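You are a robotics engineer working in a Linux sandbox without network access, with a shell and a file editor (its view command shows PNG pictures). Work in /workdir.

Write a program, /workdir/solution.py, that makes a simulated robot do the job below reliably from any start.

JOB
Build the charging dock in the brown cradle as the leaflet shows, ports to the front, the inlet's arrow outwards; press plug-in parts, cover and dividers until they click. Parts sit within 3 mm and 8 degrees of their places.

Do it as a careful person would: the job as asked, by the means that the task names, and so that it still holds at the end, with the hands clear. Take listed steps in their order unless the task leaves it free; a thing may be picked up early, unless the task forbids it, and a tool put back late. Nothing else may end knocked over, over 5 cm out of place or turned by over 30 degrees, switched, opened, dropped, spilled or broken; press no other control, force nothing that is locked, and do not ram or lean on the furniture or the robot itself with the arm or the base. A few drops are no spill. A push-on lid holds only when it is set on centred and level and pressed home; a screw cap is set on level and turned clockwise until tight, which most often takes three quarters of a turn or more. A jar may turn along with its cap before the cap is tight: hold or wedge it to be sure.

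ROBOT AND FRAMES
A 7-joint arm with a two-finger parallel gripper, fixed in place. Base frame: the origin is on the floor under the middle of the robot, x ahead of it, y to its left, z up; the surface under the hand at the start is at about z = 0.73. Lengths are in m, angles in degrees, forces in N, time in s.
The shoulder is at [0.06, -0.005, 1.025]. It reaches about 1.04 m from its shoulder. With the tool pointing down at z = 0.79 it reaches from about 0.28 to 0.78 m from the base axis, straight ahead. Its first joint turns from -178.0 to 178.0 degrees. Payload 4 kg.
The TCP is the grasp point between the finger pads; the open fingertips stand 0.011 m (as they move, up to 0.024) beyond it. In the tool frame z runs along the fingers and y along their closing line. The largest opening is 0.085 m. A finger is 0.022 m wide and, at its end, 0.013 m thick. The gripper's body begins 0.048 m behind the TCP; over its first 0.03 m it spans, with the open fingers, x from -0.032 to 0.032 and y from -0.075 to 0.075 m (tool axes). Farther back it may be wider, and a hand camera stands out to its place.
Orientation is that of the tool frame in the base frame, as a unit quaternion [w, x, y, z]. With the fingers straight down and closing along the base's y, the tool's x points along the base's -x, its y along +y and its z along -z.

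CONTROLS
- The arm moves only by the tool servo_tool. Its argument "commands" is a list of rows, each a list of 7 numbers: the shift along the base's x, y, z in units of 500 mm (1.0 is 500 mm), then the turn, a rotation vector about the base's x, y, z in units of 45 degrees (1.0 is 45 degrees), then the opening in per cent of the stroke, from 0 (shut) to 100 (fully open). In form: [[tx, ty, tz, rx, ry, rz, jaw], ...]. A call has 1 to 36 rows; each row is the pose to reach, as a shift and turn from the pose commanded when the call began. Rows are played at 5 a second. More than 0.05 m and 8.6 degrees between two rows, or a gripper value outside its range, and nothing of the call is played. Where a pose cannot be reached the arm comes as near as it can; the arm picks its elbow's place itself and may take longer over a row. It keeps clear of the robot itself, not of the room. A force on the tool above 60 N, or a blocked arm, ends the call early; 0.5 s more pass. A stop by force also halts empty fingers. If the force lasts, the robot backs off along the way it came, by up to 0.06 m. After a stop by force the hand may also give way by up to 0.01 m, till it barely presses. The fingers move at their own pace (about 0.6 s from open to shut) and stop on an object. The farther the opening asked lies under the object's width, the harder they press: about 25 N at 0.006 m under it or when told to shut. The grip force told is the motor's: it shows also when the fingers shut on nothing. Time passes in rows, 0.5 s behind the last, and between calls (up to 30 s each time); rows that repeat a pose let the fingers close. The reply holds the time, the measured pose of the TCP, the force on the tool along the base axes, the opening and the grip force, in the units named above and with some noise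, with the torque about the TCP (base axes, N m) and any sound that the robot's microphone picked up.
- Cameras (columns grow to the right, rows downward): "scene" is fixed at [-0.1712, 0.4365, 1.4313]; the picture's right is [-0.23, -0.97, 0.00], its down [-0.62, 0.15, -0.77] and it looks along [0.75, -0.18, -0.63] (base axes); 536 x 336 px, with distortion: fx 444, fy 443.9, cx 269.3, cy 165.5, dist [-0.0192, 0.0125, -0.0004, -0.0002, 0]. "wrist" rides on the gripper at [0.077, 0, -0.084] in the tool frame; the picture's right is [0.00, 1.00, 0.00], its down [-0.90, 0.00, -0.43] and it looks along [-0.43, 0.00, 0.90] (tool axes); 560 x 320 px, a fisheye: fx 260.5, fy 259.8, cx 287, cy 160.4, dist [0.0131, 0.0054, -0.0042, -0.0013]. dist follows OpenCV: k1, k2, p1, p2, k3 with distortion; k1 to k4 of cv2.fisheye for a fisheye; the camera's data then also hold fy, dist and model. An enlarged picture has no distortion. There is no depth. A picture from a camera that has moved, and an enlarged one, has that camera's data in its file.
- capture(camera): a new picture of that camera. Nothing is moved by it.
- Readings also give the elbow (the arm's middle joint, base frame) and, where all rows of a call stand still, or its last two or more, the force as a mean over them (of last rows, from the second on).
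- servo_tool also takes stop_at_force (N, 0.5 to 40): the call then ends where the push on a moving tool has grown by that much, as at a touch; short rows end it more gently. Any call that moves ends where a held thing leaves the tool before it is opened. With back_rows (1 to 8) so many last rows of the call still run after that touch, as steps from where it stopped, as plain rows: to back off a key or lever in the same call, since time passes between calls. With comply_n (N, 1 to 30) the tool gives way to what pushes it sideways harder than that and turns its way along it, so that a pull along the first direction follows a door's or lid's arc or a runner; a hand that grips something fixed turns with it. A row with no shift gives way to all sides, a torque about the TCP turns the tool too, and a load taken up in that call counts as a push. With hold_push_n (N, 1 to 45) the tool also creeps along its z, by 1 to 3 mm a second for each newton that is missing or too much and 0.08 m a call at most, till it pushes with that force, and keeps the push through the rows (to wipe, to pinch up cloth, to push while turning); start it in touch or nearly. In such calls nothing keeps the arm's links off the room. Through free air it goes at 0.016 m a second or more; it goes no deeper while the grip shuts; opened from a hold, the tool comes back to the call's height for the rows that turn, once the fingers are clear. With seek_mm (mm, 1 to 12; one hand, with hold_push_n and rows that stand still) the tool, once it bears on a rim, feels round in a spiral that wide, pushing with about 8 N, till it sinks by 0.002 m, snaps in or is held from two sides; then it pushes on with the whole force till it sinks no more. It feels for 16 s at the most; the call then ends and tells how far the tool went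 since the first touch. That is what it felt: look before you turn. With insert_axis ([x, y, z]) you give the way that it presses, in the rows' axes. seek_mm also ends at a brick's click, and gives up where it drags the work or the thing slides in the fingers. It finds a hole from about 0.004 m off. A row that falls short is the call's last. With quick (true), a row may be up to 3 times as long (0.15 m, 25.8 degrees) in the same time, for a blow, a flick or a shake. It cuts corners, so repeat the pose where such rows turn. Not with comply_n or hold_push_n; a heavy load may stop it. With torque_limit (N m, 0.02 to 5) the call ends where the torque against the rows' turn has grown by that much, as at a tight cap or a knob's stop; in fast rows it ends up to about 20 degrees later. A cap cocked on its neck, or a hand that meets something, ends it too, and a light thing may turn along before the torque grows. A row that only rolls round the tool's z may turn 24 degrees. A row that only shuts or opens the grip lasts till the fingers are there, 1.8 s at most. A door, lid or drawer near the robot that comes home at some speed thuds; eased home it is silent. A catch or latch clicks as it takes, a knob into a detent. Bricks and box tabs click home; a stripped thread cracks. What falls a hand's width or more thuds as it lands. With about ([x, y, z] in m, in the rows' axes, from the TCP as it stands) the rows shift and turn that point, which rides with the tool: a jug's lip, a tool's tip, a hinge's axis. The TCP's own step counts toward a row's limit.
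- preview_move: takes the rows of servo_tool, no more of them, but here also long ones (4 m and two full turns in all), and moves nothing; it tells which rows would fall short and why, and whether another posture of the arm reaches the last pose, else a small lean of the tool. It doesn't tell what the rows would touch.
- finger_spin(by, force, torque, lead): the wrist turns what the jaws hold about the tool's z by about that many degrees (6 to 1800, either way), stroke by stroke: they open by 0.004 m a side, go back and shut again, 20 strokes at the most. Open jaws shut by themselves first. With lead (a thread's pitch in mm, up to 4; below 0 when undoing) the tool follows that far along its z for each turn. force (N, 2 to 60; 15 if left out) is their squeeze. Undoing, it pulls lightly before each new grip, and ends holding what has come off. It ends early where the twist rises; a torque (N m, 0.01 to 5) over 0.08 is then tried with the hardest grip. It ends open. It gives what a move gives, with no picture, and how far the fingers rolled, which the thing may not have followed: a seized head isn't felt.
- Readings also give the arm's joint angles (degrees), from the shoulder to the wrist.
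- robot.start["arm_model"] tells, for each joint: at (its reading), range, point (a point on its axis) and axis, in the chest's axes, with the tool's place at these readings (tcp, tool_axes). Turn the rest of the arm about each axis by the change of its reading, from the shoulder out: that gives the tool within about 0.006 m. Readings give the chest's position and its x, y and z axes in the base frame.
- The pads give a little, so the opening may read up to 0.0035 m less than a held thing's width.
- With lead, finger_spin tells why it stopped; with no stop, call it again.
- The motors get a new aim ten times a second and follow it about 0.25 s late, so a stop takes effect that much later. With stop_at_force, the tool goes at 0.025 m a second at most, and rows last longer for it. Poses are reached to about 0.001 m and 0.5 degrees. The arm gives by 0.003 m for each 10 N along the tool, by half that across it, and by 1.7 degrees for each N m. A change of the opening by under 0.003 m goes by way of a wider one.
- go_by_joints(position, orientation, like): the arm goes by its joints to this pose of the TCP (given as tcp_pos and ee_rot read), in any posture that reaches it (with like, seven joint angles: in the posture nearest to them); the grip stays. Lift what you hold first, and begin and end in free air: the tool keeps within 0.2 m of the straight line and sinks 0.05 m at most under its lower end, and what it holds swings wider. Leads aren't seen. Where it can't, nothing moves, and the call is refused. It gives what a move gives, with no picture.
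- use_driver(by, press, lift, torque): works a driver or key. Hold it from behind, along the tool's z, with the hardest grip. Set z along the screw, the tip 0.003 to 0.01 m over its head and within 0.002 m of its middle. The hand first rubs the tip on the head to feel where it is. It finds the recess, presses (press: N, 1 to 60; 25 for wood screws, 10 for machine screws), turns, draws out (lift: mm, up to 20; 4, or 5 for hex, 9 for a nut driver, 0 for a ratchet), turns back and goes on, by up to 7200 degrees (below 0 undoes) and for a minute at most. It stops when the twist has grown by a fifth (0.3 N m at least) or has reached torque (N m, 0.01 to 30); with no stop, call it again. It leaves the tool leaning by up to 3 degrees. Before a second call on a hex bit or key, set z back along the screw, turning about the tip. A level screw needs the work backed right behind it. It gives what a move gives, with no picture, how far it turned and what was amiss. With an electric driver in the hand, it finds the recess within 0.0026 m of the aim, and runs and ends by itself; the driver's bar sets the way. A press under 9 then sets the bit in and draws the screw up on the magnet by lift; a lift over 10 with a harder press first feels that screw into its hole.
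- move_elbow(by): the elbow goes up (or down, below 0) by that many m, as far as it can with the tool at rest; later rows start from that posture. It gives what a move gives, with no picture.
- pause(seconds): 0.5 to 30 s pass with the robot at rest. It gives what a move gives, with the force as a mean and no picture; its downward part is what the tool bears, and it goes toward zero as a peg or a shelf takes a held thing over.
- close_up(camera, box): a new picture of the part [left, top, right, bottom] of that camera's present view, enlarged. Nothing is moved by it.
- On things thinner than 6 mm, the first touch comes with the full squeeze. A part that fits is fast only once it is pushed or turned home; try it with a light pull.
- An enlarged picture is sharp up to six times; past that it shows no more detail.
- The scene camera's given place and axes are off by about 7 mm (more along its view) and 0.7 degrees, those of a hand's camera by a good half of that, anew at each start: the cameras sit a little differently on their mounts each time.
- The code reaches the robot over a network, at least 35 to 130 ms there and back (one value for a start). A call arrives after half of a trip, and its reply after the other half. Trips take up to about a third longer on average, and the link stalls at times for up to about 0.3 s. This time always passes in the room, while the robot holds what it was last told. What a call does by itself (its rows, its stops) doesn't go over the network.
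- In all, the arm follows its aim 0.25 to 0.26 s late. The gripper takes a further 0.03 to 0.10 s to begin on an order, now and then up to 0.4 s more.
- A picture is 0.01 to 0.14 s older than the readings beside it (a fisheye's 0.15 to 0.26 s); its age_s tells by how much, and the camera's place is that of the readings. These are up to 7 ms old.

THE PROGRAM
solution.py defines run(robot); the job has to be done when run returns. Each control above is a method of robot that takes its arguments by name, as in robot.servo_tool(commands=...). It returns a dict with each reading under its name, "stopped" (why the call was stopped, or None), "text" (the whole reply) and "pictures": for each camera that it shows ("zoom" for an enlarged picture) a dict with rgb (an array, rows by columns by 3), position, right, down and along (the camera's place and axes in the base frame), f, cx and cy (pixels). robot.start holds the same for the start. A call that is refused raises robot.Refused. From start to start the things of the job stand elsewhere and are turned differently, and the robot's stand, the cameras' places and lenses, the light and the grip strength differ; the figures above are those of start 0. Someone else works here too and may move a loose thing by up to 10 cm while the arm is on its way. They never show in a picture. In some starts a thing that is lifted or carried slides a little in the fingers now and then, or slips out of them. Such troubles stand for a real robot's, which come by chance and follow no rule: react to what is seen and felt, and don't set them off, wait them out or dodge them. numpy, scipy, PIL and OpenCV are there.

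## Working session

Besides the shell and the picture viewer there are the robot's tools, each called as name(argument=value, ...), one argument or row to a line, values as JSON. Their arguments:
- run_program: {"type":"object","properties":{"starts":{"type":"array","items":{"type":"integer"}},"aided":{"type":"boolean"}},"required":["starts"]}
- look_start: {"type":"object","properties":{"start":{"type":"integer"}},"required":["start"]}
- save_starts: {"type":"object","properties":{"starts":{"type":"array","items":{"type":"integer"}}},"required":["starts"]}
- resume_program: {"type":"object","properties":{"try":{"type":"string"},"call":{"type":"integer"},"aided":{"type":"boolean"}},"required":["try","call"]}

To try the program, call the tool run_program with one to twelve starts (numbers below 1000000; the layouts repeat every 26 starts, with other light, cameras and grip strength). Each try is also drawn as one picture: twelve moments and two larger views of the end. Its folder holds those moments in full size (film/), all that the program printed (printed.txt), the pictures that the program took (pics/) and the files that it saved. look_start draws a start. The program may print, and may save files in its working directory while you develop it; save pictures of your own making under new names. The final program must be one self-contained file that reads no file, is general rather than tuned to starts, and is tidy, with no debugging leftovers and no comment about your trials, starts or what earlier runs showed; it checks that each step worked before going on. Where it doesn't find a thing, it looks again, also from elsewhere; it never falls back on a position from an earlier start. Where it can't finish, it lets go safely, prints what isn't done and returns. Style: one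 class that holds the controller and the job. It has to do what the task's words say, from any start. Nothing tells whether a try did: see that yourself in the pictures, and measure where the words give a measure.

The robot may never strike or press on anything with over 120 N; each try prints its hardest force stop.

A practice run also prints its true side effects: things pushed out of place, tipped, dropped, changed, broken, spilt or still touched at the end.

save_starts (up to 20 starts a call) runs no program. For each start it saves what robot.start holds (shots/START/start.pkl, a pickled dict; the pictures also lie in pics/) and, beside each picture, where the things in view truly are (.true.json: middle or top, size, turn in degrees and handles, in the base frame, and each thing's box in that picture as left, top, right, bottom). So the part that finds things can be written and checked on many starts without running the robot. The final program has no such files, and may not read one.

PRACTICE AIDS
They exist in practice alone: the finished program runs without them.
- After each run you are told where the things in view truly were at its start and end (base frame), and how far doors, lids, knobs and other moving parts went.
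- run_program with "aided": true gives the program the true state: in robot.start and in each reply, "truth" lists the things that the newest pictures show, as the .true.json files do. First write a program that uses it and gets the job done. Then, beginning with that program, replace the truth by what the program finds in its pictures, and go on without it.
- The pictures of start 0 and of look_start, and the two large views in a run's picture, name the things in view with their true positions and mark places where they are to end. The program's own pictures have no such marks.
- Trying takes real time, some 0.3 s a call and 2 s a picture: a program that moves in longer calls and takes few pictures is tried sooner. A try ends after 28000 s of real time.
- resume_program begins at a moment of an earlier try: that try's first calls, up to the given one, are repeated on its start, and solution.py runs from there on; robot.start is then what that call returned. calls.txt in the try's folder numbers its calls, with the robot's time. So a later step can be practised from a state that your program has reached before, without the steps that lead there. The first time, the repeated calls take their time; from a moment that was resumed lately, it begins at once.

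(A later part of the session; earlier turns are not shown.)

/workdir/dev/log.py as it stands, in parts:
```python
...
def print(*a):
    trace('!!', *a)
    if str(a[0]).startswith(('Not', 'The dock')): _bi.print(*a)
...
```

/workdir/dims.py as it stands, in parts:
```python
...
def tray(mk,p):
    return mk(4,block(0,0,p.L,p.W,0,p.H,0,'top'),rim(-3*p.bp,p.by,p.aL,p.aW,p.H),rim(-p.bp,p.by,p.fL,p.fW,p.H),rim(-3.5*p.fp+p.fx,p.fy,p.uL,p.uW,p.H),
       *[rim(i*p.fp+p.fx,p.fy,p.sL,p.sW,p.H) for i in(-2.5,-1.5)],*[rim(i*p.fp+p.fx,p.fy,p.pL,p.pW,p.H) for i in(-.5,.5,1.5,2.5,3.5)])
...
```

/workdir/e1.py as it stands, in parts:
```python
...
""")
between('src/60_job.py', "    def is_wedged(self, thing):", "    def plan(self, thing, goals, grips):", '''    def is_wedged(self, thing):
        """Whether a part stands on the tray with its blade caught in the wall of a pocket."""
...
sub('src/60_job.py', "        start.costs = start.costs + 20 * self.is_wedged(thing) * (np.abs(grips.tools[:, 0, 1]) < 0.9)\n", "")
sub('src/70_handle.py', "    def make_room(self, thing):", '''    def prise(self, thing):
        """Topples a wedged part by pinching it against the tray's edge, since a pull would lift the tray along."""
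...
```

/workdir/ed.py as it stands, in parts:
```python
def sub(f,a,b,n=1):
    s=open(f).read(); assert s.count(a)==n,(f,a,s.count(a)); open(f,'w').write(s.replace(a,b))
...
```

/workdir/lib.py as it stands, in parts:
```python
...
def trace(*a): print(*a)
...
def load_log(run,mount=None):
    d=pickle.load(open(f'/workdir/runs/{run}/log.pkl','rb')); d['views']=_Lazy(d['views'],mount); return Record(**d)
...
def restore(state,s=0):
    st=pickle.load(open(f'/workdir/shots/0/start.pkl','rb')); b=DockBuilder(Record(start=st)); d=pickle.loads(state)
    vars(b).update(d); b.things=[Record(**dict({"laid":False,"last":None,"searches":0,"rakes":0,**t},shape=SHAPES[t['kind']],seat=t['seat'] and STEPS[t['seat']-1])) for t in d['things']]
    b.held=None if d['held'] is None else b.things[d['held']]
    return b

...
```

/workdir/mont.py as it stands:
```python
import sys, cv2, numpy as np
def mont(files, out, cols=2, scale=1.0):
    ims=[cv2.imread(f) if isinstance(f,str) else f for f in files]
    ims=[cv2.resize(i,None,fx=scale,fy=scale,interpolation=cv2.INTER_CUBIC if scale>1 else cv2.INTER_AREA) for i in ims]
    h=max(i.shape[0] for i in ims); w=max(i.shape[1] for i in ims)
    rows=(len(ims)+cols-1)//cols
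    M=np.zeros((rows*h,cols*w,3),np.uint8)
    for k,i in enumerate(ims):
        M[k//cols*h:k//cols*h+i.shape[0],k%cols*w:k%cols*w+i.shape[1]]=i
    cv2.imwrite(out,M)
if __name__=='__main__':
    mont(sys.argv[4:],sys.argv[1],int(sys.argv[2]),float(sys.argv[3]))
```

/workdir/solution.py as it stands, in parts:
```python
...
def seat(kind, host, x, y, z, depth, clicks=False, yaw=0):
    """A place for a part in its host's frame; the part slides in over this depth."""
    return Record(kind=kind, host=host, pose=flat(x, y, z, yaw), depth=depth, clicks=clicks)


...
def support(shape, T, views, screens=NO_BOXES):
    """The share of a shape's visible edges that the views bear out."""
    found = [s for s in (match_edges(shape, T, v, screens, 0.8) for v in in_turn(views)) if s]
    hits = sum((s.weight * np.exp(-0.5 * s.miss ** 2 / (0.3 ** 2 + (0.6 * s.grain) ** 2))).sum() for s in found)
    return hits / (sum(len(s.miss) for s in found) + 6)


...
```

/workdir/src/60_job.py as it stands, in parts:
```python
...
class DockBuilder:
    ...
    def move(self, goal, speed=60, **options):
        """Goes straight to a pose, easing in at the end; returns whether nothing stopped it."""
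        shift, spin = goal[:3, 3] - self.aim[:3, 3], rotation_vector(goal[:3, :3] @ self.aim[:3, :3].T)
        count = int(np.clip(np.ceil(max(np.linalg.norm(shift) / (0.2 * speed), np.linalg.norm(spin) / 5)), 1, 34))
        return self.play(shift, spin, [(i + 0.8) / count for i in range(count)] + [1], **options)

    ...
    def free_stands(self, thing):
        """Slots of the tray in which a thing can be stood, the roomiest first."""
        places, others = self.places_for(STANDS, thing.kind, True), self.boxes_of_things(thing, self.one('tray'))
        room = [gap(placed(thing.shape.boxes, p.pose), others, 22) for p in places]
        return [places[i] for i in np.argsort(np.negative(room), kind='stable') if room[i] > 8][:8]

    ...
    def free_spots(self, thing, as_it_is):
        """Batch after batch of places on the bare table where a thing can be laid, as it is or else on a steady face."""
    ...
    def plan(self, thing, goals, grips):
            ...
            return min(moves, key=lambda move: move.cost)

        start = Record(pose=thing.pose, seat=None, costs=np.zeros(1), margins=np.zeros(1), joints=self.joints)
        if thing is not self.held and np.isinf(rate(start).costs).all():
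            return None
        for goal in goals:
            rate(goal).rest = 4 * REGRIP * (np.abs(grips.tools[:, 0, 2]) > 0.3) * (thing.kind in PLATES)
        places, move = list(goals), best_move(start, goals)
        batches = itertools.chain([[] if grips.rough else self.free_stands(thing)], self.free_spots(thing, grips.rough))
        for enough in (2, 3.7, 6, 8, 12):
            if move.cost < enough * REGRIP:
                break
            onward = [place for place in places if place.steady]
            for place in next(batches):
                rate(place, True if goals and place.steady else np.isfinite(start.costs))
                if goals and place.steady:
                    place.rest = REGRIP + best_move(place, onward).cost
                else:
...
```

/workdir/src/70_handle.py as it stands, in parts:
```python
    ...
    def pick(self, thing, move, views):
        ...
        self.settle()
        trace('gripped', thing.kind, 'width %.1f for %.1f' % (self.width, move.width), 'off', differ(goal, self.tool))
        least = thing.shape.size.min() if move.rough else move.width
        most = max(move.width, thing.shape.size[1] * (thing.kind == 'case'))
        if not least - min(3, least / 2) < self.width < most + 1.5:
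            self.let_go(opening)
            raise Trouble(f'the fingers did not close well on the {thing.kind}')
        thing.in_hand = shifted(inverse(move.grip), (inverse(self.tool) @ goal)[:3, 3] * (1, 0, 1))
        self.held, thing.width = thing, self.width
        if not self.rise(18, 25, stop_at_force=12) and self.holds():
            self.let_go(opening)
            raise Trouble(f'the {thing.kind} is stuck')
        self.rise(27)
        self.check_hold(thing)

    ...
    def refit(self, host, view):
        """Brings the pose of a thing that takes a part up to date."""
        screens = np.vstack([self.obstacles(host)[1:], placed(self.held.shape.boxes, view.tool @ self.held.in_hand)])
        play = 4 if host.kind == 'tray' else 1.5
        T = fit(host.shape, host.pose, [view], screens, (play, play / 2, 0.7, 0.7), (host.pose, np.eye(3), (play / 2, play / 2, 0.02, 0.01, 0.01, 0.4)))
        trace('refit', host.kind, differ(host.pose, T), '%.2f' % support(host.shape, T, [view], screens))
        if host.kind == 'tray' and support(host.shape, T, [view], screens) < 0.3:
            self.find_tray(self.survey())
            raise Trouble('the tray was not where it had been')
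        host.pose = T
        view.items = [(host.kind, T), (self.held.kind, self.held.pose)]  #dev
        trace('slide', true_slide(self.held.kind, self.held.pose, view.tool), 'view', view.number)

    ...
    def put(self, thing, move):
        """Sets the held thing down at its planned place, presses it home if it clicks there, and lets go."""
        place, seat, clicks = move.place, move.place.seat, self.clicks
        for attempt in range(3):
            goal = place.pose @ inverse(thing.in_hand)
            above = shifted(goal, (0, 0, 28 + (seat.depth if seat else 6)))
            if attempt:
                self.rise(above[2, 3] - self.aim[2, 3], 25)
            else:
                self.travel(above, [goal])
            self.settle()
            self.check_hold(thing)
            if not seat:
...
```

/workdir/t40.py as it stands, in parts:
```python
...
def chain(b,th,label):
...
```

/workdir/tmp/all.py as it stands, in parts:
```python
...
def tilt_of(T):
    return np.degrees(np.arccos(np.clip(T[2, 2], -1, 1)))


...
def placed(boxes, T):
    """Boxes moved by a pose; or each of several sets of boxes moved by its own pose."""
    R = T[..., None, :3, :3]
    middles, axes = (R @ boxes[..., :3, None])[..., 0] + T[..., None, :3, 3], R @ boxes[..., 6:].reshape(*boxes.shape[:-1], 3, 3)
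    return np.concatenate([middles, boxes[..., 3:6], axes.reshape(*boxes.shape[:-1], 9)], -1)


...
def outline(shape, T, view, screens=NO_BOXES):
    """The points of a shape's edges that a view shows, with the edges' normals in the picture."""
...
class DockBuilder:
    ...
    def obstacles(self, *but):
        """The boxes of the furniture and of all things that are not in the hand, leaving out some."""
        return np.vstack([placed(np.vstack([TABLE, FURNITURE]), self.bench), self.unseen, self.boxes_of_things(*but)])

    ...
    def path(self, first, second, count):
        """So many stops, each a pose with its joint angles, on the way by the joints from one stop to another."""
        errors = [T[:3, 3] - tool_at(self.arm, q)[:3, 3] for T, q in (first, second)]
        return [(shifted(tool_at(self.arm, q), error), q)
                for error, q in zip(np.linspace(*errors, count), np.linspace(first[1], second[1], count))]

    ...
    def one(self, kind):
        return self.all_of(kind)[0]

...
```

View /workdir/tmp/b.png

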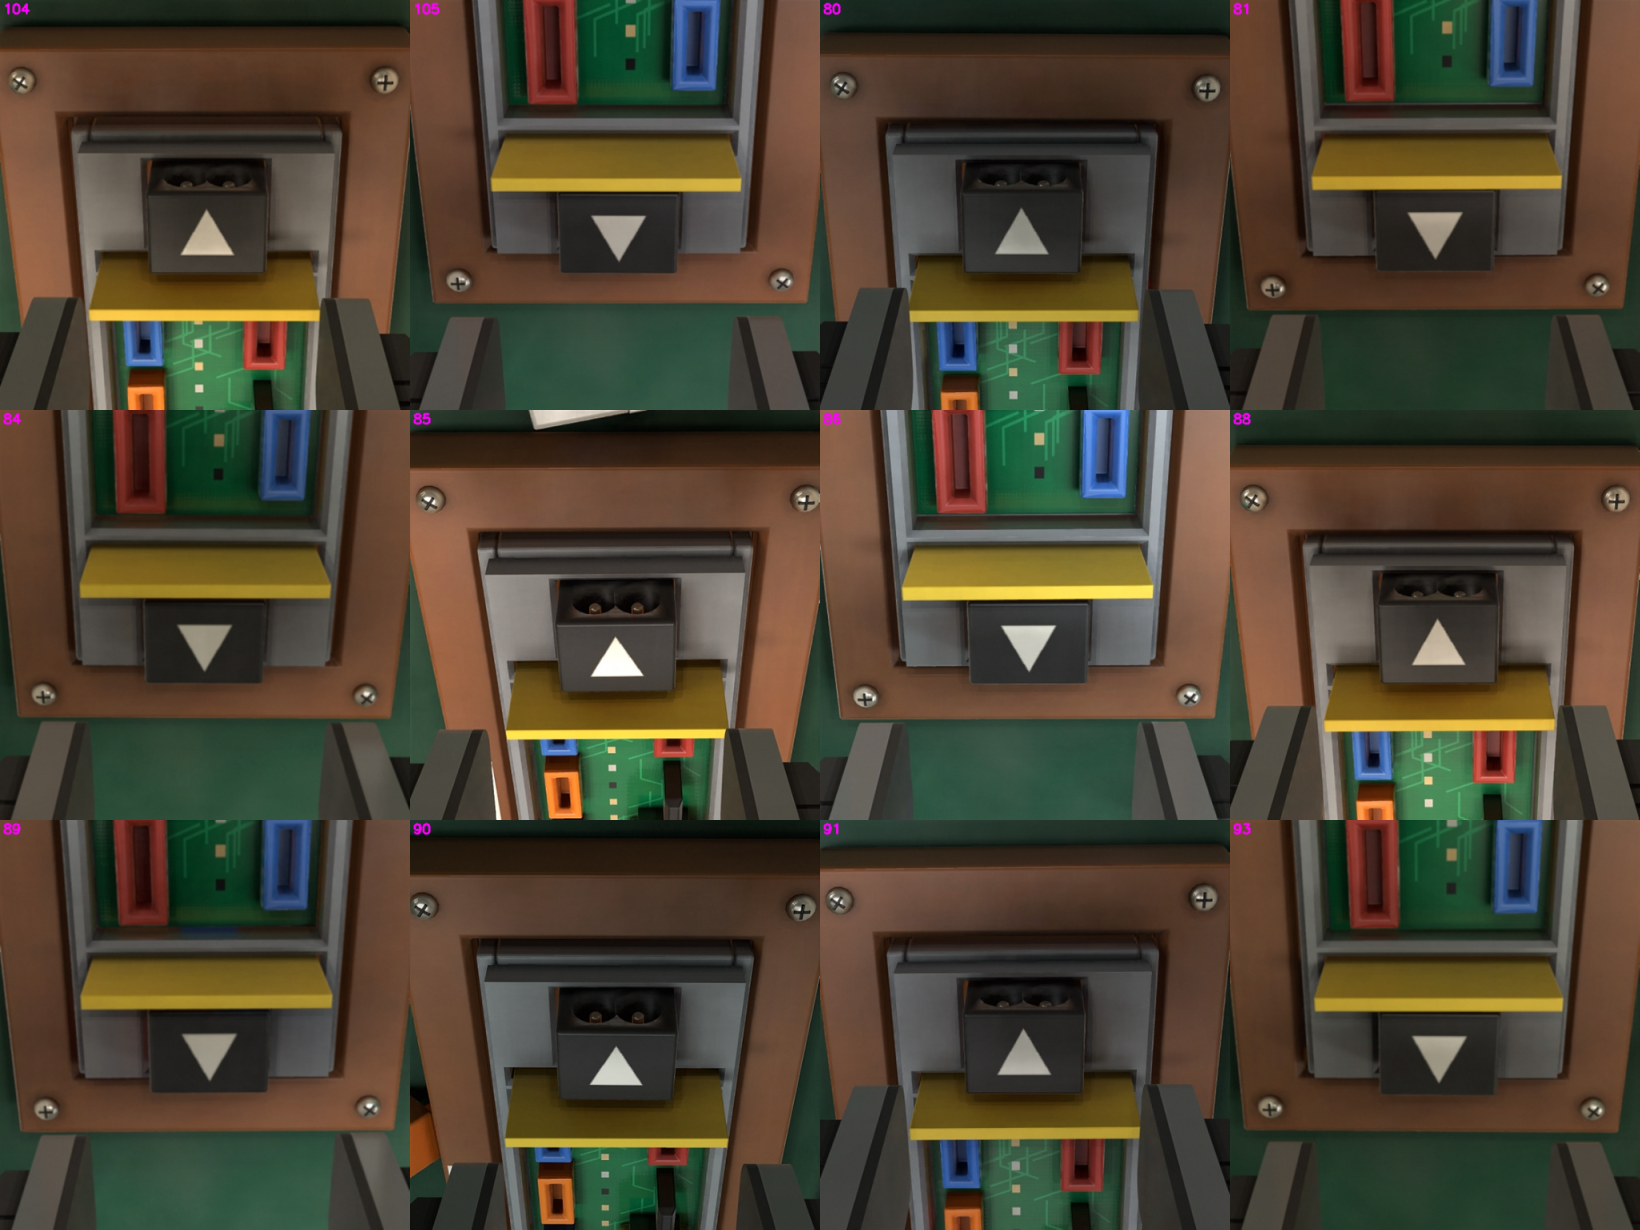

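```bash
cd /workdir && B=035 PLAIN=1 python3 vt.py 3 0.8 105:1110,1194,1278,1366,1452,1754 && grep -n "def support" -A22 src/30_edges.py && grep -n "def fit(" -A40 src/30_edges.py && grep -h "refit tray" runs/03[015]_*/trace.txt | awk '{print $NF}' | sort -n | head -30 | tr '\n' ' '
```

```text
146:def support(shape, T, views, screens=NO_BOXES):
147-    """The share of a shape's visible edges that the views bear out."""
148-    found = [s for s in (match_edges(shape, T, v, screens, 0.8) for v in in_turn(views)) if s]
149-    hits = sum((s.weight * np.exp(-0.5 * s.miss ** 2 / (0.3 ** 2 + (0.6 * s.grain) ** 2))).sum() for s in found)
150-    return hits / (sum(len(s.miss) for s in found) + 6)
151-
152-
153-def calibrate(things, views, mount, reaches):
154-    """Fits the camera's mount, the table's height and the poses of level things to views from several sides."""
155-    size = 7 + 3 * len(things)
156-    stiffness = np.diag(1 / np.square([5, 5, 5, 0.6, 0.6, 0.6, 0.05] + [20] * (size - 7)))
157-    total = np.zeros(size)
158-    for reach in reaches:
159-        found = []
160-        for view, i, thing in ((view, *numbered) for view in in_turn(views) for numbered in enumerate(things)):
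161-            screens = np.vstack([placed(t.shape.boxes, t.pose) for t in things if t is not thing])
162-            seen = match_edges(thing.shape, thing.pose, view, screens, reach)
163-            if seen:
164-                J = np.zeros((len(seen.miss), size))
165-                J[:, :6] = -twist_rows(seen, view.camera[:3, 3]) @ np.kron(np.eye(2), view.camera[:3, :3])
166-                J[:, [7 + 3 * i, 8 + 3 * i, 6, 9 + 3 * i]] = twist_rows(seen, thing.pose[:3, 3])[:, [0, 1, 2, 5]]
167-                found.append((seen, J))
168-        change = robust_solve(found, stiffness, total, reach)
129:def fit(shape, T, views, screens=NO_BOXES, reaches=(3, 2, 1.2, 0.7), prior=None):
130-    """Moves a shape till its edges lie on those of the views.
131-
132-    prior is (pose, axes, six standard deviations along and about these axes).
133-    """
134-    anchor, axes, spread = prior or (T, np.eye(3), (3, 3, 3, 8, 8, 8))
135-    frame = np.kron(np.eye(2), axes)
136-    stiffness = frame @ np.diag(1 / np.square(np.array(spread, float))) @ frame.T
137-    for reach in reaches:
138-        about = apply(T, shape.middle)
139-        found = [(s, twist_rows(s, about)) for s in (match_edges(shape, T, v, screens, reach) for v in in_turn(views)) if s]
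140-        off = np.concatenate([about - apply(anchor, shape.middle), rotation_vector(T[:3, :3] @ anchor[:3, :3].T)])
141-        twist = robust_solve(found, stiffness, off, reach)
142-        T = pose(about + twist[:3], rotation(twist[3:])) @ pose(-about) @ T
143-    return T
144-
145-
146-def support(shape, T, views, screens=NO_BOXES):
147-    """The share of a shape's visible edges that the views bear out."""
148-    found = [s for s in (match_edges(shape, T, v, screens, 0.8) for v in in_turn(views)) if s]
149-    hits = sum((s.weight * np.exp(-0.5 * s.miss ** 2 / (0.3 ** 2 + (0.6 * s.grain) ** 2))).sum() for s in found)
150-    return hits / (sum(len(s.miss) for s in found) + 6)
151-
152-
153-def calibrate(things, views, mount, reaches):
154-    """Fits the camera's mount, the table's height and the poses of level things to views from several sides."""
155-    size = 7 + 3 * len(things)
156-    stiffness = np.diag(1 / np.square([5, 5, 5, 0.6, 0.6, 0.6, 0.05] + [20] * (size - 7)))
157-    total = np.zeros(size)
158-    for reach in reaches:
159-        found = []
160-        for view, i, thing in ((view, *numbered) for view in in_turn(views) for numbered in enumerate(things)):
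161-            screens = np.vstack([placed(t.shape.boxes, t.pose) for t in things if t is not thing])
162-            seen = match_edges(thing.shape, thing.pose, view, screens, reach)
163-            if seen:
164-                J = np.zeros((len(seen.miss), size))
165-                J[:, :6] = -twist_rows(seen, view.camera[:3, 3]) @ np.kron(np.eye(2), view.camera[:3, :3])
166-                J[:, [7 + 3 * i, 8 + 3 * i, 6, 9 + 3 * i]] = twist_rows(seen, thing.pose[:3, 3])[:, [0, 1, 2, 5]]
167-                found.append((seen, J))
168-        change = robust_solve(found, stiffness, total, reach)
169-        total += change
0.00 0.00 0.00 0.00 0.00 0.00 0.00 0.00 0.00 0.02 0.02 0.03 0.03 0.10 0.10 0.18 0.21 0.25 0.25 0.32 0.36 0.45 0.56 0.57 0.68 0.71 0.72 0.73 0.73 0.73 
```

View /workdir/tmp/a.png

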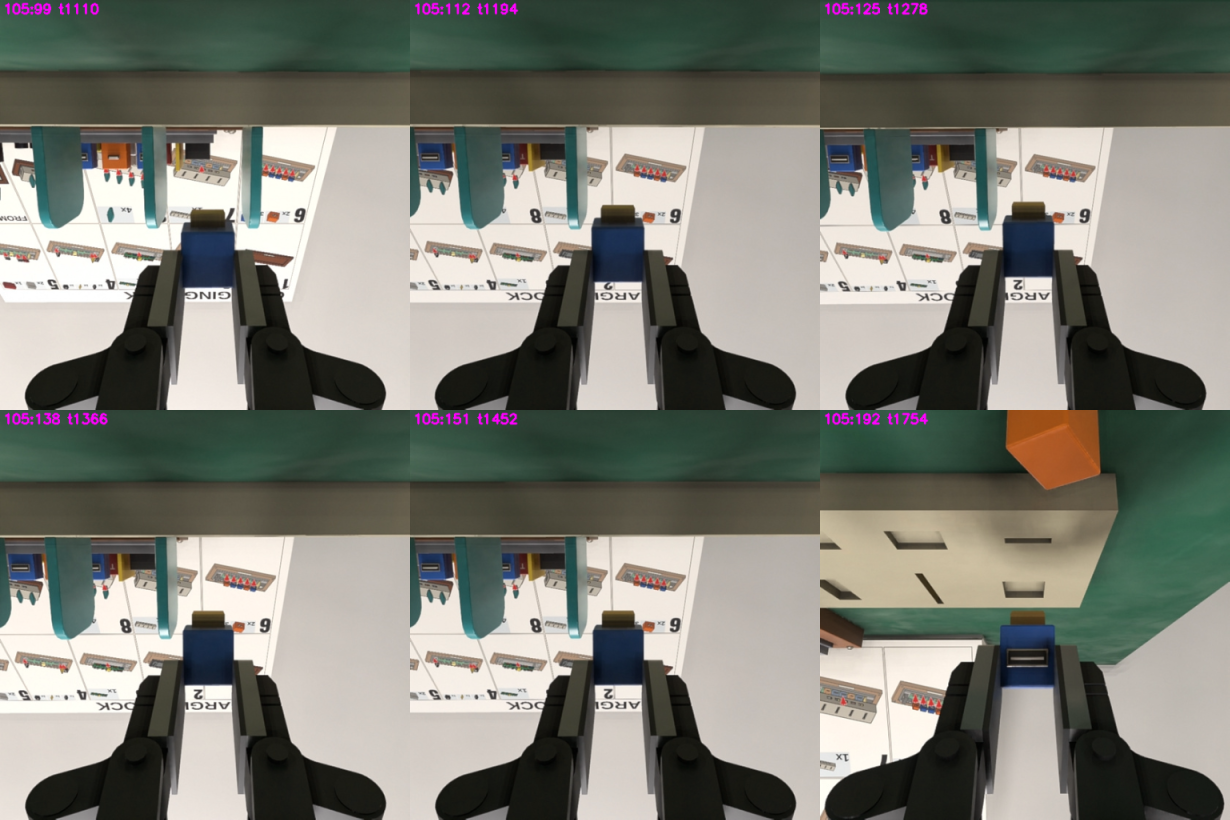

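```bash
cd /workdir && sed -n 1,128p src/30_edges.py; for r in runs/03[015]_*; do grep -H "refit tray" $r/trace.txt | awk '$NF<0.6' | cut -c1-120; done
```

```text
# ---------------------------------------------------------------- fitting shapes to pictures

def make_view(rgb, camera, f, cx, cy, distance, hand=NO_BOXES):
    """A pinhole picture of things at about this distance; hand holds boxes in the camera's frame that block it."""
    view = Record(rgb=rgb, camera=np.eye(4), f=f, middle=np.array([cx, cy]), size=np.array(rgb.shape[1::-1]),
                  distance=distance, covered=np.zeros(rgb.shape[:2], np.uint8), layers={})
    view = masked(view, hand)
    view.camera = camera
    return view


def masked(view, boxes):
    """A copy of a view in which what some boxes cover does not count."""
    covered = view.covered.copy()
    for pixels, depth in zip(*project(view, corners(boxes))):
        if depth.max() > 1:
            cv2.fillConvexPoly(covered, cv2.convexHull(pixels.astype(np.int32)), 255)
    return Record(**{**vars(view), 'covered': covered})


def blurred(view, grade=0):
    if grade not in view.layers:
        view.layers[grade] = cv2.GaussianBlur(view.rgb.astype(np.float32), (0, 0), (0.8, 1.5, 3.0)[grade])
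    return view.layers[grade]


def in_turn(views):
    """The views one by one; where they are many, each drops its maps after its turn."""
    for view in views:
        yield view
        if len(views) > 6:
            view.layers.clear()


def project(view, points):
    """Pixels and depths of points."""
    local = view.camera[:3, :3].T @ points.reshape(-1, 3).T - (view.camera[:3, 3] @ view.camera[:3, :3])[:, None]
    pixels = local[:2] * (view.f / np.maximum(local[2], 1.0)) + view.middle[:, None]
    return pixels.T.reshape(*points.shape[:-1], 2), local[2].reshape(points.shape[:-1])


def sample(image, pixels):
    """Values of an image at pixels of any shape."""
    count = pixels.size // 2
    at = np.zeros((count // 256 + 1, 256, 2), np.float32)
    at.reshape(-1, 2)[:count] = pixels.reshape(-1, 2)
    values = cv2.remap(image, at, None, cv2.INTER_LINEAR, borderMode=cv2.BORDER_REPLICATE)
    return values.reshape((-1,) + image.shape[2:])[:count].reshape(pixels.shape[:-1] + image.shape[2:])


def open_to(view, points):
    """Pixels of points, and which of them the picture holds clear of its border and of the hand."""
    pixels, depth = project(view, points)
    x, y = pixels[..., 0], pixels[..., 1]
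    inside = (x > 3) & (y > 3) & (x < view.size[0] - 4) & (y < view.size[1] - 4) & (depth > 20)
    return pixels, inside & (sample(view.covered, pixels) == 0)


def outline(shape, T, view, screens=NO_BOXES):
    """The points of a shape's edges that a view shows, with the edges' normals in the picture."""
    R, eye = T[:3, :3], view.camera[:3, 3]
    points, along = apply(T, shape.points), shape.along @ R.T
    first, second = shape.faces[:, 0] @ R.T, shape.faces[:, 1] @ R.T
    rays = unit(points - eye)
    facing = -np.stack([dot(first, rays), dot(second, rays)])
    crease = facing.min(0) > 0
    side = unit(np.cross(along, rays))
    side *= np.sign(dot(side, first + second))[:, None]
    points = points + shape.radius[:, None] * np.where(crease[:, None], unit(first + second), side)
    pixels, depth = project(view, points)
    keep = (facing.max(0) > 0.02) & ~(crease & (facing.min(0) < 0.1)) & open_to(view, points)[1]
    index = np.nonzero(keep & (np.abs(dot(along, rays)) < 0.97))[0]
    screens = np.vstack([grown(placed(shape.boxes, T), -0.45), screens])
    on_face = dot(first, second)[:, None]
    index = index[~hidden((points + 1.5 * on_face * first)[index], eye, screens)]
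    tangent = unit(project(view, points[index] + 0.1 * along[index])[0] - pixels[index])
    return Record(index=index, points=points[index], pixels=pixels[index], depth=depth[index], tangent=tangent,
                  normal=tangent[:, ::-1] * (-1, 1), crease=crease[index])


def match_edges(shape, T, view, screens, reach):
    """For each outline point, the way (mm) to the picture's edge within reach and how that edge moves with it."""
    seen = outline(shape, T, view, screens)
    if not len(seen.index):
        return None
    scale = view.f / seen.depth
    step = np.maximum(reach * scale / 7, 0.45)
    image = blurred(view, int(np.searchsorted((1.3, 2.6), step.mean())))
    offsets = np.arange(-9, 10) * step[:, None]
    line = seen.pixels[:, None] + offsets[..., None] * seen.normal[:, None]
    spread = (np.maximum(step, 1.5)[:, None] * seen.tangent)[:, None]
    profile = sample(image, np.stack([line - spread, line, line + spread])).mean(0)
    slope = length(profile[:, 2:] - profile[:, :-2])
    strength = slope / (length(profile[:, 1:-1]) + 60) / np.minimum(step, 1.0)[:, None]
    peak = (slope[:, 1:-1] >= slope[:, :-2]) & (slope[:, 1:-1] > slope[:, 2:])
    merit = peak * np.sqrt(np.minimum(strength[:, 1:-1], 0.25)) * np.exp(-0.5 * (np.arange(-7, 8) / 5.5) ** 2)
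    rows, best = np.arange(len(merit)), merit.argmax(1) + 1
    before, at, after = (slope[rows, best + k] for k in (-1, 0, 1))
    fine = np.clip(0.5 * (before - after) / np.minimum(before - 2 * at + after, -1e-6), -0.5, 0.5)
    seen.miss = (best - 8 + fine) * step / scale
    seen.weight = np.clip((strength[rows, best] - 0.015) / 0.05, 0, 1) * (merit.max(1) > 0)
    seen.grain = 1 / scale
    slant = dot(seen.normal, seen.pixels - view.middle) / view.f
    seen.pull = np.column_stack([seen.normal, -slant]) @ view.camera[:3, :3].T
    return seen


def twist_rows(seen, about):
    """How the misses change with a shift (mm) and a turn (degrees) about a point."""
    return np.hstack([seen.pull, np.radians(np.cross(seen.points - about, seen.pull))])


def robust_solve(found, stiffness, off, reach):
    """The change that best makes up for the misses, where springs of this stiffness are stretched by off already."""
    change = np.zeros(len(off))
    for slack in (3, 1.5, 1):
        H, g = stiffness.copy(), -stiffness @ off
        for seen, J in found:
            width = np.maximum(0.45 * reach * slack, 0.9 * seen.grain)
            w = seen.weight / (1 + ((seen.miss - J @ change) / width) ** 2) ** 2 / (0.2 ** 2 + seen.grain ** 2)
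            H += J.T @ (J * w[:, None])
            g += J.T @ (w * seen.miss)
        change = np.linalg.solve(H, g)
    return change


runs/030_start20/trace.txt:1190 refit tray (-0.0 0.0 -0.0 | -0.0 0.0 0.1) 0.57
runs/030_start28/trace.txt:1146 refit tray (-0.7 -0.0 -0.0 | -0.0 -0.0 0.0) 0.10
runs/030_start28/trace.txt:1451 refit tray (0.0 -0.2 -0.0 | -0.0 -0.0 0.0) 0.32
runs/030_start28/trace.txt:1550 refit tray (0.0 -0.3 -0.0 | -0.0 -0.0 0.0) 0.36
runs/030_start28/trace.txt:1649 refit tray (0.0 -0.4 -0.0 | -0.0 0.0 -0.0) 0.25
runs/030_start28/trace.txt:1729 refit tray (-0.0 -0.4 -0.0 | -0.0 0.0 -0.0) 0.45
runs/030_start28/trace.txt:2037 refit tray (-0.0 -0.2 -0.0 | -0.0 0.0 -0.0) 0.56
runs/031_start54/trace.txt: 806 refit tray (2.0 -1.7 0.0 | -0.0 0.0 0.3) 0.10
runs/031_start54/trace.txt: 910 refit tray (0.5 -0.8 0.0 | -0.0 -0.0 0.3) 0.21
runs/031_start54/trace.txt:1195 refit tray (-0.1 0.9 0.0 | 0.0 0.0 -0.1) 0.18
runs/031_start54/trace.txt:1286 refit tray (0.4 -0.3 -0.0 | 0.0 -0.0 0.1) 0.25
runs/031_start54/trace.txt:1374 refit tray (-0.1 -0.1 0.0 | -0.0 0.0 -0.0) 0.00
runs/031_start54/trace.txt:1469 refit tray (-0.0 0.0 -0.0 | 0.0 -0.0 -0.0) 0.00
runs/031_start54/trace.txt:1551 refit tray (0.0 -0.0 -0.0 | -0.0 0.0 -0.0) 0.00
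runs/031_start54/trace.txt:1637 refit tray (-0.0 0.0 0.0 | -0.0 -0.0 0.0) 0.00
runs/031_start54/trace.txt:1775 refit tray (-0.5 -1.1 0.0 | -0.0 -0.0 -0.1) 0.03
runs/031_start54/trace.txt:1842 refit tray (-1.8 -0.1 -0.0 | 0.0 0.0 -0.0) 0.03
runs/031_start54/trace.txt:1926 refit tray (0.0 0.5 -0.0 | -0.0 0.0 -0.2) 0.02
runs/031_start54/trace.txt:2004 refit tray (-1.0 -0.1 -0.0 | 0.0 0.0 -0.0) 0.02
runs/035_start105/trace.txt:1110 refit tray (0.0 0.0 0.0 | 0.0 0.0 0.0) 0.00
runs/035_start105/trace.txt:1194 refit tray (0.0 0.0 0.0 | 0.0 0.0 0.0) 0.00
runs/035_start105/trace.txt:1278 refit tray (0.0 0.0 0.0 | 0.0 0.0 0.0) 0.00
runs/035_start105/trace.txt:1366 refit tray (0.0 0.0 0.0 | 0.0 0.0 0.0) 0.00
runs/035_start105/trace.txt:1452 refit tray (0.0 0.0 0.0 | 0.0 0.0 0.0) 0.00
```

```bash
cd /workdir && sed -n '/=== step 17/,$p' runs/035_start84/trace.txt | cut -c1-170;  sed -n '/=== step 15/,$p' runs/035_start88/trace.txt | cut -c1-170; sed -n '/=== step 16/,$p' runs/035_start80/trace.txt | cut -c1-170
```

```text
1513 === step 17 divider call 789 real 2405
1527 inspect divider 0.83 lead -0.00
1527 plan divider > cover  cost 1.5 w 5.0 margins [6. 6.] tilts 1 0
1538 hover divider verdict 0.84 change (-0.4 -0.1 -0.0 | 0.1 -0.0 -0.1) view 132
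1544 gripped divider width 4.7 for 5.0 off (-0.1 0.0 -0.6 | 0.1 -0.0 0.2)
1553 refit cover (-0.2 -0.3 0.0 | -0.0 0.0 -0.1) 0.78
1553 slide None view 133
1556   #815 servo stop4 at [-0.   0.1  0.7] F 2 w 4.7 touch snap 
1558 put divider (-0.1 0.3 0.7 | 0.2 0.0 0.1)
1558   #816 servo at False F 1 w 16.8  pop 
1564 after divider (0.3 0.2 -0.0 | -0.0 0.0 0.4) 0.80 0.86 lead -0.00 view 134
1564 press on divider 0.4 [0 0]
1572   #824 servo stop8 at False F 1 w 0.0 touch snap 
1582 !! The dock is built.
1582 end real 2466 cpu 320 MB 253
1540 === step 15 divider call 823 real 2486
1552 inspect divider 0.83 lead 0.00
1552 plan divider > cover  cost 1.6 w 5.0 margins [6. 6.] tilts 1 0
1561 hover divider verdict 0.84 change (0.1 -0.1 0.0 | -0.0 -0.6 0.0) view 141
1566 gripped divider width 4.8 for 5.0 off (-0.1 0.4 -0.5 | 0.2 0.2 -0.2)
1574 refit cover (0.0 -0.4 0.0 | 0.0 0.0 0.1) 0.85
1574 slide None view 142
1576   #847 servo stop4 at [-0.1 -0.5  0.5] F 1 w 4.8 touch snap 
1579 put divider (0.6 -0.3 0.5 | 0.1 -0.4 -0.0)
1579   #848 servo at False F 0 w 16.8  pop 
1584 after divider (0.6 -0.3 -0.0 | 0.0 0.0 0.0) 0.88 0.85 lead -0.00 view 143
1584 press on divider 0.4 [0 0]
1593   #856 servo stop8 at False F 1 w 0.0 touch snap 
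1599 === step 16 divider call 858 real 2547
1612 inspect divider 0.76 lead -0.00
1612 plan divider > cover  cost 1.6 w 5.0 margins [6. 6.] tilts 1 0
1621 hover divider verdict 0.88 change (-0.2 -0.3 -0.1 | -0.1 0.4 0.3) view 146
1626 gripped divider width 4.6 for 5.0 off (-0.5 0.0 0.5 | -0.0 -0.0 0.1)
1634 refit cover (0.3 -1.1 0.0 | -0.0 -0.0 -0.2) 0.87
1634 slide None view 147
1636   #882 servo stop4 at [ 0.8  0.2 -0.6] F 0 w 4.6 touch snap 
1639 put divider (0.5 0.6 -0.6 | -0.0 -0.1 -0.1)
1639   #883 servo at False F 1 w 16.9  pop 
1644 after divider (0.7 -0.0 -0.0 | -0.0 -0.0 0.0) 0.89 0.85 lead -0.00 view 148
1644 press on divider 0.4 [0 0]
1653   #891 servo stop8 at False F 0 w 0.1 touch snap 
1659 === step 17 divider call 893 real 2613
1674 inspect divider 0.74 lead 0.00
1674 plan divider > cover  cost 1.6 w 5.0 margins [6. 6.] tilts 1 0
1682 hover divider verdict 0.90 change (0.1 -0.0 0.0 | 0.0 0.2 0.0) view 151
1688 gripped divider width 5.0 for 5.0 off (-0.2 0.0 -0.5 | 0.0 -0.1 -0.0)
1696 refit cover (0.4 0.1 -0.0 | -0.0 -0.0 -0.0) 0.84
1696 slide None view 152
1699   #919 servo stop4 at [-0.  -0.  -0.5] F 1 w 5.0 touch snap 
1702 put divider (-0.1 -0.1 -0.5 | -0.1 0.1 -0.2)
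1706 after divider (-0.1 0.2 -0.0 | -0.0 0.0 -0.2) 0.82 0.83 lead 0.00 view 153
1710 !! The dock is built.
1710 end real 2663 cpu 363 MB 285
1407 === step 16 divider call 755 real 2290
1420 inspect divider 0.89 lead 0.00
1420 plan divider > cover  cost 1.6 w 5.0 margins [6. 6.] tilts 1 0
1433 hover divider verdict 0.92 change (-0.3 -0.8 -0.1 | -0.0 0.9 0.0) view 131
1438 gripped divider width 4.6 for 5.0 off (-0.1 -1.1 -0.7 | -0.4 0.1 0.2)
1449 refit cover (-0.2 -0.1 0.0 | -0.0 -0.0 0.0) 0.85
1449 slide None view 132
1452   #782 servo stop4 at [-0.   0.4 -0.3] F 1 w 4.6 touch snap 
1454 put divider (-0.2 0.1 -0.3 | -0.1 -0.1 0.1)
1459 after divider (0.1 0.1 0.0 | -0.0 0.0 0.1) 0.83 0.84 lead 0.00 view 133
1459 === step 17 divider call 787 real 2351
1474 inspect divider 0.91 lead -0.00
1474 plan divider > cover  cost 1.7 w 5.0 margins [6. 6.] tilts 1 0
1487 hover divider verdict 0.92 change (-0.3 -0.9 -0.1 | -0.0 0.9 -0.0) view 136
1493 gripped divider width 4.6 for 5.0 off (-0.6 0.1 -1.0 | 0.4 -0.2 0.1)
1506 refit cover (0.1 -0.0 0.0 | 0.0 -0.0 0.0) 0.79
1506 slide None view 137
1508   #814 servo stop4 at [-0.3 -0.1 15.9] F 1 w 4.6 touch 
1512 refit cover (-0.4 -0.2 0.0 | 0.0 -0.0 -0.0) 0.75
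1512 slide None view 138
1513   #819 servo stop4 at [-0.  -0.1 15.8] F 2 w 4.6 touch 
1518 refit cover (0.3 0.1 0.0 | -0.0 -0.0 0.0) 0.75
1518 slide None view 139
1519   #824 servo stop4 at [-0.6 -0.6 16. ] F 1 w 4.6 touch 
1523 !! Trouble: the divider would not go into the cover
1523 === step 17 divider call 825 real 2436
1530 refit tray (-0.6 0.0 0.0 | -0.0 -0.0 0.1) 0.77
1530 slide None view 140
1531   #832 servo stop3 at [-0.3 -1.  20.8] F 2 w 4.6 touch 
1535   #835 servo stop3 at [ 1.4  0.4 21.1] F 1 w 4.6 touch 
1539   #838 servo stop3 at [-0.5  0.4 25.2] F 1 w 4.6 touch 
1543   #841 servo stop3 at [ 0.1 -0.3 21. ] F 1 w 4.6 touch 
1545 put divider (0.2 -0.1 21.0 | 0.1 0.1 0.3)
1558 inspect divider 0.82 lead 0.00
1558 plan divider > cover  cost 1.8 w 5.0 margins [6. 6.] tilts 10 0
1567 hover divider verdict 0.86 change (0.9 -0.5 0.1 | -0.1 -2.8 0.6) view 143
1573 gripped divider width 5.2 for 5.0 off (-0.8 0.9 0.0 | 0.0 0.1 -0.2)
1581 refit cover (0.0 0.1 0.0 | 0.0 -0.0 -0.1) 0.82
1581 slide None view 144
1584   #868 servo stop4 at [ 0.4 -0.  -0.4] F 1 w 5.2 touch snap 
1586 put divider (0.2 0.3 -0.3 | 0.0 0.1 0.1)
1591 after divider (0.1 0.1 0.0 | -0.0 0.0 0.3) 0.88 0.90 lead 0.00 view 145
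1595 !! The dock is built.
1595 end real 2508 cpu 298 MB 296
```

```bash
cd /workdir && grep -h '!!' runs/02[4-9]_*/trace.txt runs/03[015]_*/trace.txt | cut -c9- | sed -E 's/\b(blue|orange|fuse|sink|inlet|fan|wall|divider|case|board|cover)\b/X/' | cut -c1-90 | sort | uniq -c | sort -rn; grep -l "would not go into the tray" runs/0[23]*/trace.txt
```

```text
     52 The X has slipped out.
     42 The X is not where it was; looking round.
     37 Trouble: the X was not found
     31 The dock is built.
     24 Trouble: the X could not be brought to its place
     20 Trouble: the arm was stopped on its way: the held thing left the tool; the commanded pose 
     19 Trouble: the tray was not where it had been
     18 Trouble: there is no way to grip the X
     17 Trouble: the X has moved
     17 Trouble: dropped
     14 Trouble: the fingers did not close well on the X
     14 Trouble: the X is no longer in the hand
     11 Trouble: the X would not go into the cover
      8 Trouble: the X would not go into the board
      6 Trouble: there is no place to put the X down
      6 Trouble: the fingers met something at the X
      6 Looking from elsewhere: the arm was stopped on its way: the held thing left the tool; the 
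      5 Not fitted: X, orange, cover, divider, divider, divider, divider
      2 Not fitted: X, fuse, blue, orange, blue, blue, orange, cover, divider, divider, divider, d
      1 Trouble: the hand's camera could not be calibrated
      1 Trouble: the X is stuck
      1 Trouble: the X does not sit in its place
      1 Not fitted: X, fan, wall, inlet, sink, sink, fuse, blue, orange, blue, blue, orange, cover
      1 Not fitted: X, divider, divider, divider, divider
      1 Not fitted: X, divider, divider, divider
      1 Not fitted: X, divider, divider
      1 Not fitted: X, cover, divider, divider, divider, divider
      1 Not fitted: X, blue, orange, cover, divider, divider, divider, divider
```

```bash
cd /workdir && cat > t83.py <<'EOF'
from lib import *
import re
for run in ['030_start20','030_start28','031_start54']+[os.path.basename(r) for r in sorted(glob.glob('runs/035_*'))]:
    d=load_log(run); ts=np.array([l['t'] for l in d.views.L]); out=[]
    for line in open(f'runs/{run}/trace.txt'):
        if 'refit tray' in line:
            t=float(line.split()[0]); n=int(np.searchsorted(ts,t+0.6)-1); v=d.views[n]; b=restore(v.log['state']); tray=b.one('tray')
            if b.held is None: continue
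            screens = np.vstack([b.obstacles(tray)[1:], placed(b.held.shape.boxes, v.tool @ b.held.in_hand)])
            out.append('%d:%s(%d)'%(len(outline(tray.shape,tray.pose,v,screens).index),line.split()[-1],180-tilt_of(v.tool)))
    print(run,*out)
EOF
python3 t83.py
```

```text
030_start20 51:0.88(0) 111:0.90(44) 111:0.91(45) 8:0.57(75)
030_start28 44:0.80(0) 28:0.10(74) 40:0.68(75) 20:0.32(75) 20:0.36(75) 20:0.25(74) 20:0.45(75) 46:0.79(59) 18:0.56(74)
031_start54 47:0.82(0) 106:0.10(44) 89:0.21(44) 86:0.78(44) 44:0.18(74) 27:0.25(74) 26:0.00(74) 31:0.00(75) 29:0.00(75) 26:0.00(75) 36:0.03(44) 37:0.03(44) 88:0.02(45) 36:0.02(44)
035_start104 61:0.90(75) 55:0.89(75)
035_start105 32:0.84(0) 0:0.00(74) 0:0.00(74) 0:0.00(74) 0:0.00(74) 0:0.00(74) 87:0.82(44)
035_start80 47:0.82(0) 51:0.88(60) 104:0.90(44) 45:0.88(74) 23:0.77(0)
035_start81 50:0.80(0) 59:0.89(45) 51:0.89(60) 51:0.86(60) 58:0.86(60)
035_start84 69:0.85(44) 73:0.85(29) 36:0.83(60) 45:0.86(44)
035_start85 52:0.86(29) 64:0.85(45) 51:0.85(30)
035_start86 53:0.89(75) 60:0.88(45)
035_start88 44:0.86(45) 51:0.88(14) 107:0.90(44) 49:0.87(59) 103:0.86(44)
035_start89 41:0.84(45) 74:0.82(29) 36:0.82(60) 36:0.81(60)
035_start90 56:0.83(0) 62:0.83(74) 55:0.88(60) 53:0.82(30) 58:0.90(75)
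035_start91 49:0.81(0) 51:0.87(0) 75:0.86(30) 75:0.86(30) 67:0.86(45)
035_start93 53:0.83(29) 53:0.84(29) 53:0.89(59) 52:0.86(60) 79:0.86(29)
```

```bash
cd /workdir && cp -r src tmp/src_v8b && cat > e2.py <<'EOF'
from ed import *
sub('src/70_handle.py', "        if host.kind == 'tray' and support(host.shape, T, [view], screens) < 0.3:\n",
"        in_view = len(outline(host.shape, T, view, screens).index) > 12\n        if host.kind == 'tray' and in_view and support(host.shape, T, [view], screens) < 0.3:\n")
sub('src/70_handle.py', "        place, seat, clicks = move.place, move.place.seat, self.clicks\n",
"        place, seat, clicks = move.place, move.place.seat, self.clicks\n        thing.tray_tried = bool(seat) and seat.host == 'tray'\n")
sub('src/70_handle.py', "        self.held, thing.width = thing, self.width\n", "        self.held, thing.width, thing.tray_tried = thing, self.width, False\n")
sub('src/60_job.py', "        batches = itertools.chain([[] if grips.rough else self.free_stands(thing)], self.free_spots(thing, grips.rough))\n",
"        stands = [] if grips.rough or thing is self.held and thing.tray_tried else self.free_stands(thing)\n        batches = itertools.chain([stands], self.free_spots(thing, grips.rough))\n")
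EOF
python3 e2.py && python3 strip.py && python3 undefined.py; cp solution.py tmp/tidy_v9.py; ./build.sh log; python3 -c "print([n%26 for n in [200,305,410,541,647,732,837,945,1054,1160,1265,1374]])"
```

```text
2155 lines; longest 160
undefined set()
unused {'run', '_', '__init__'}
self? set()
2281 solution.py
[18, 19, 20, 21, 23, 4, 5, 9, 14, 16, 17, 22]
```

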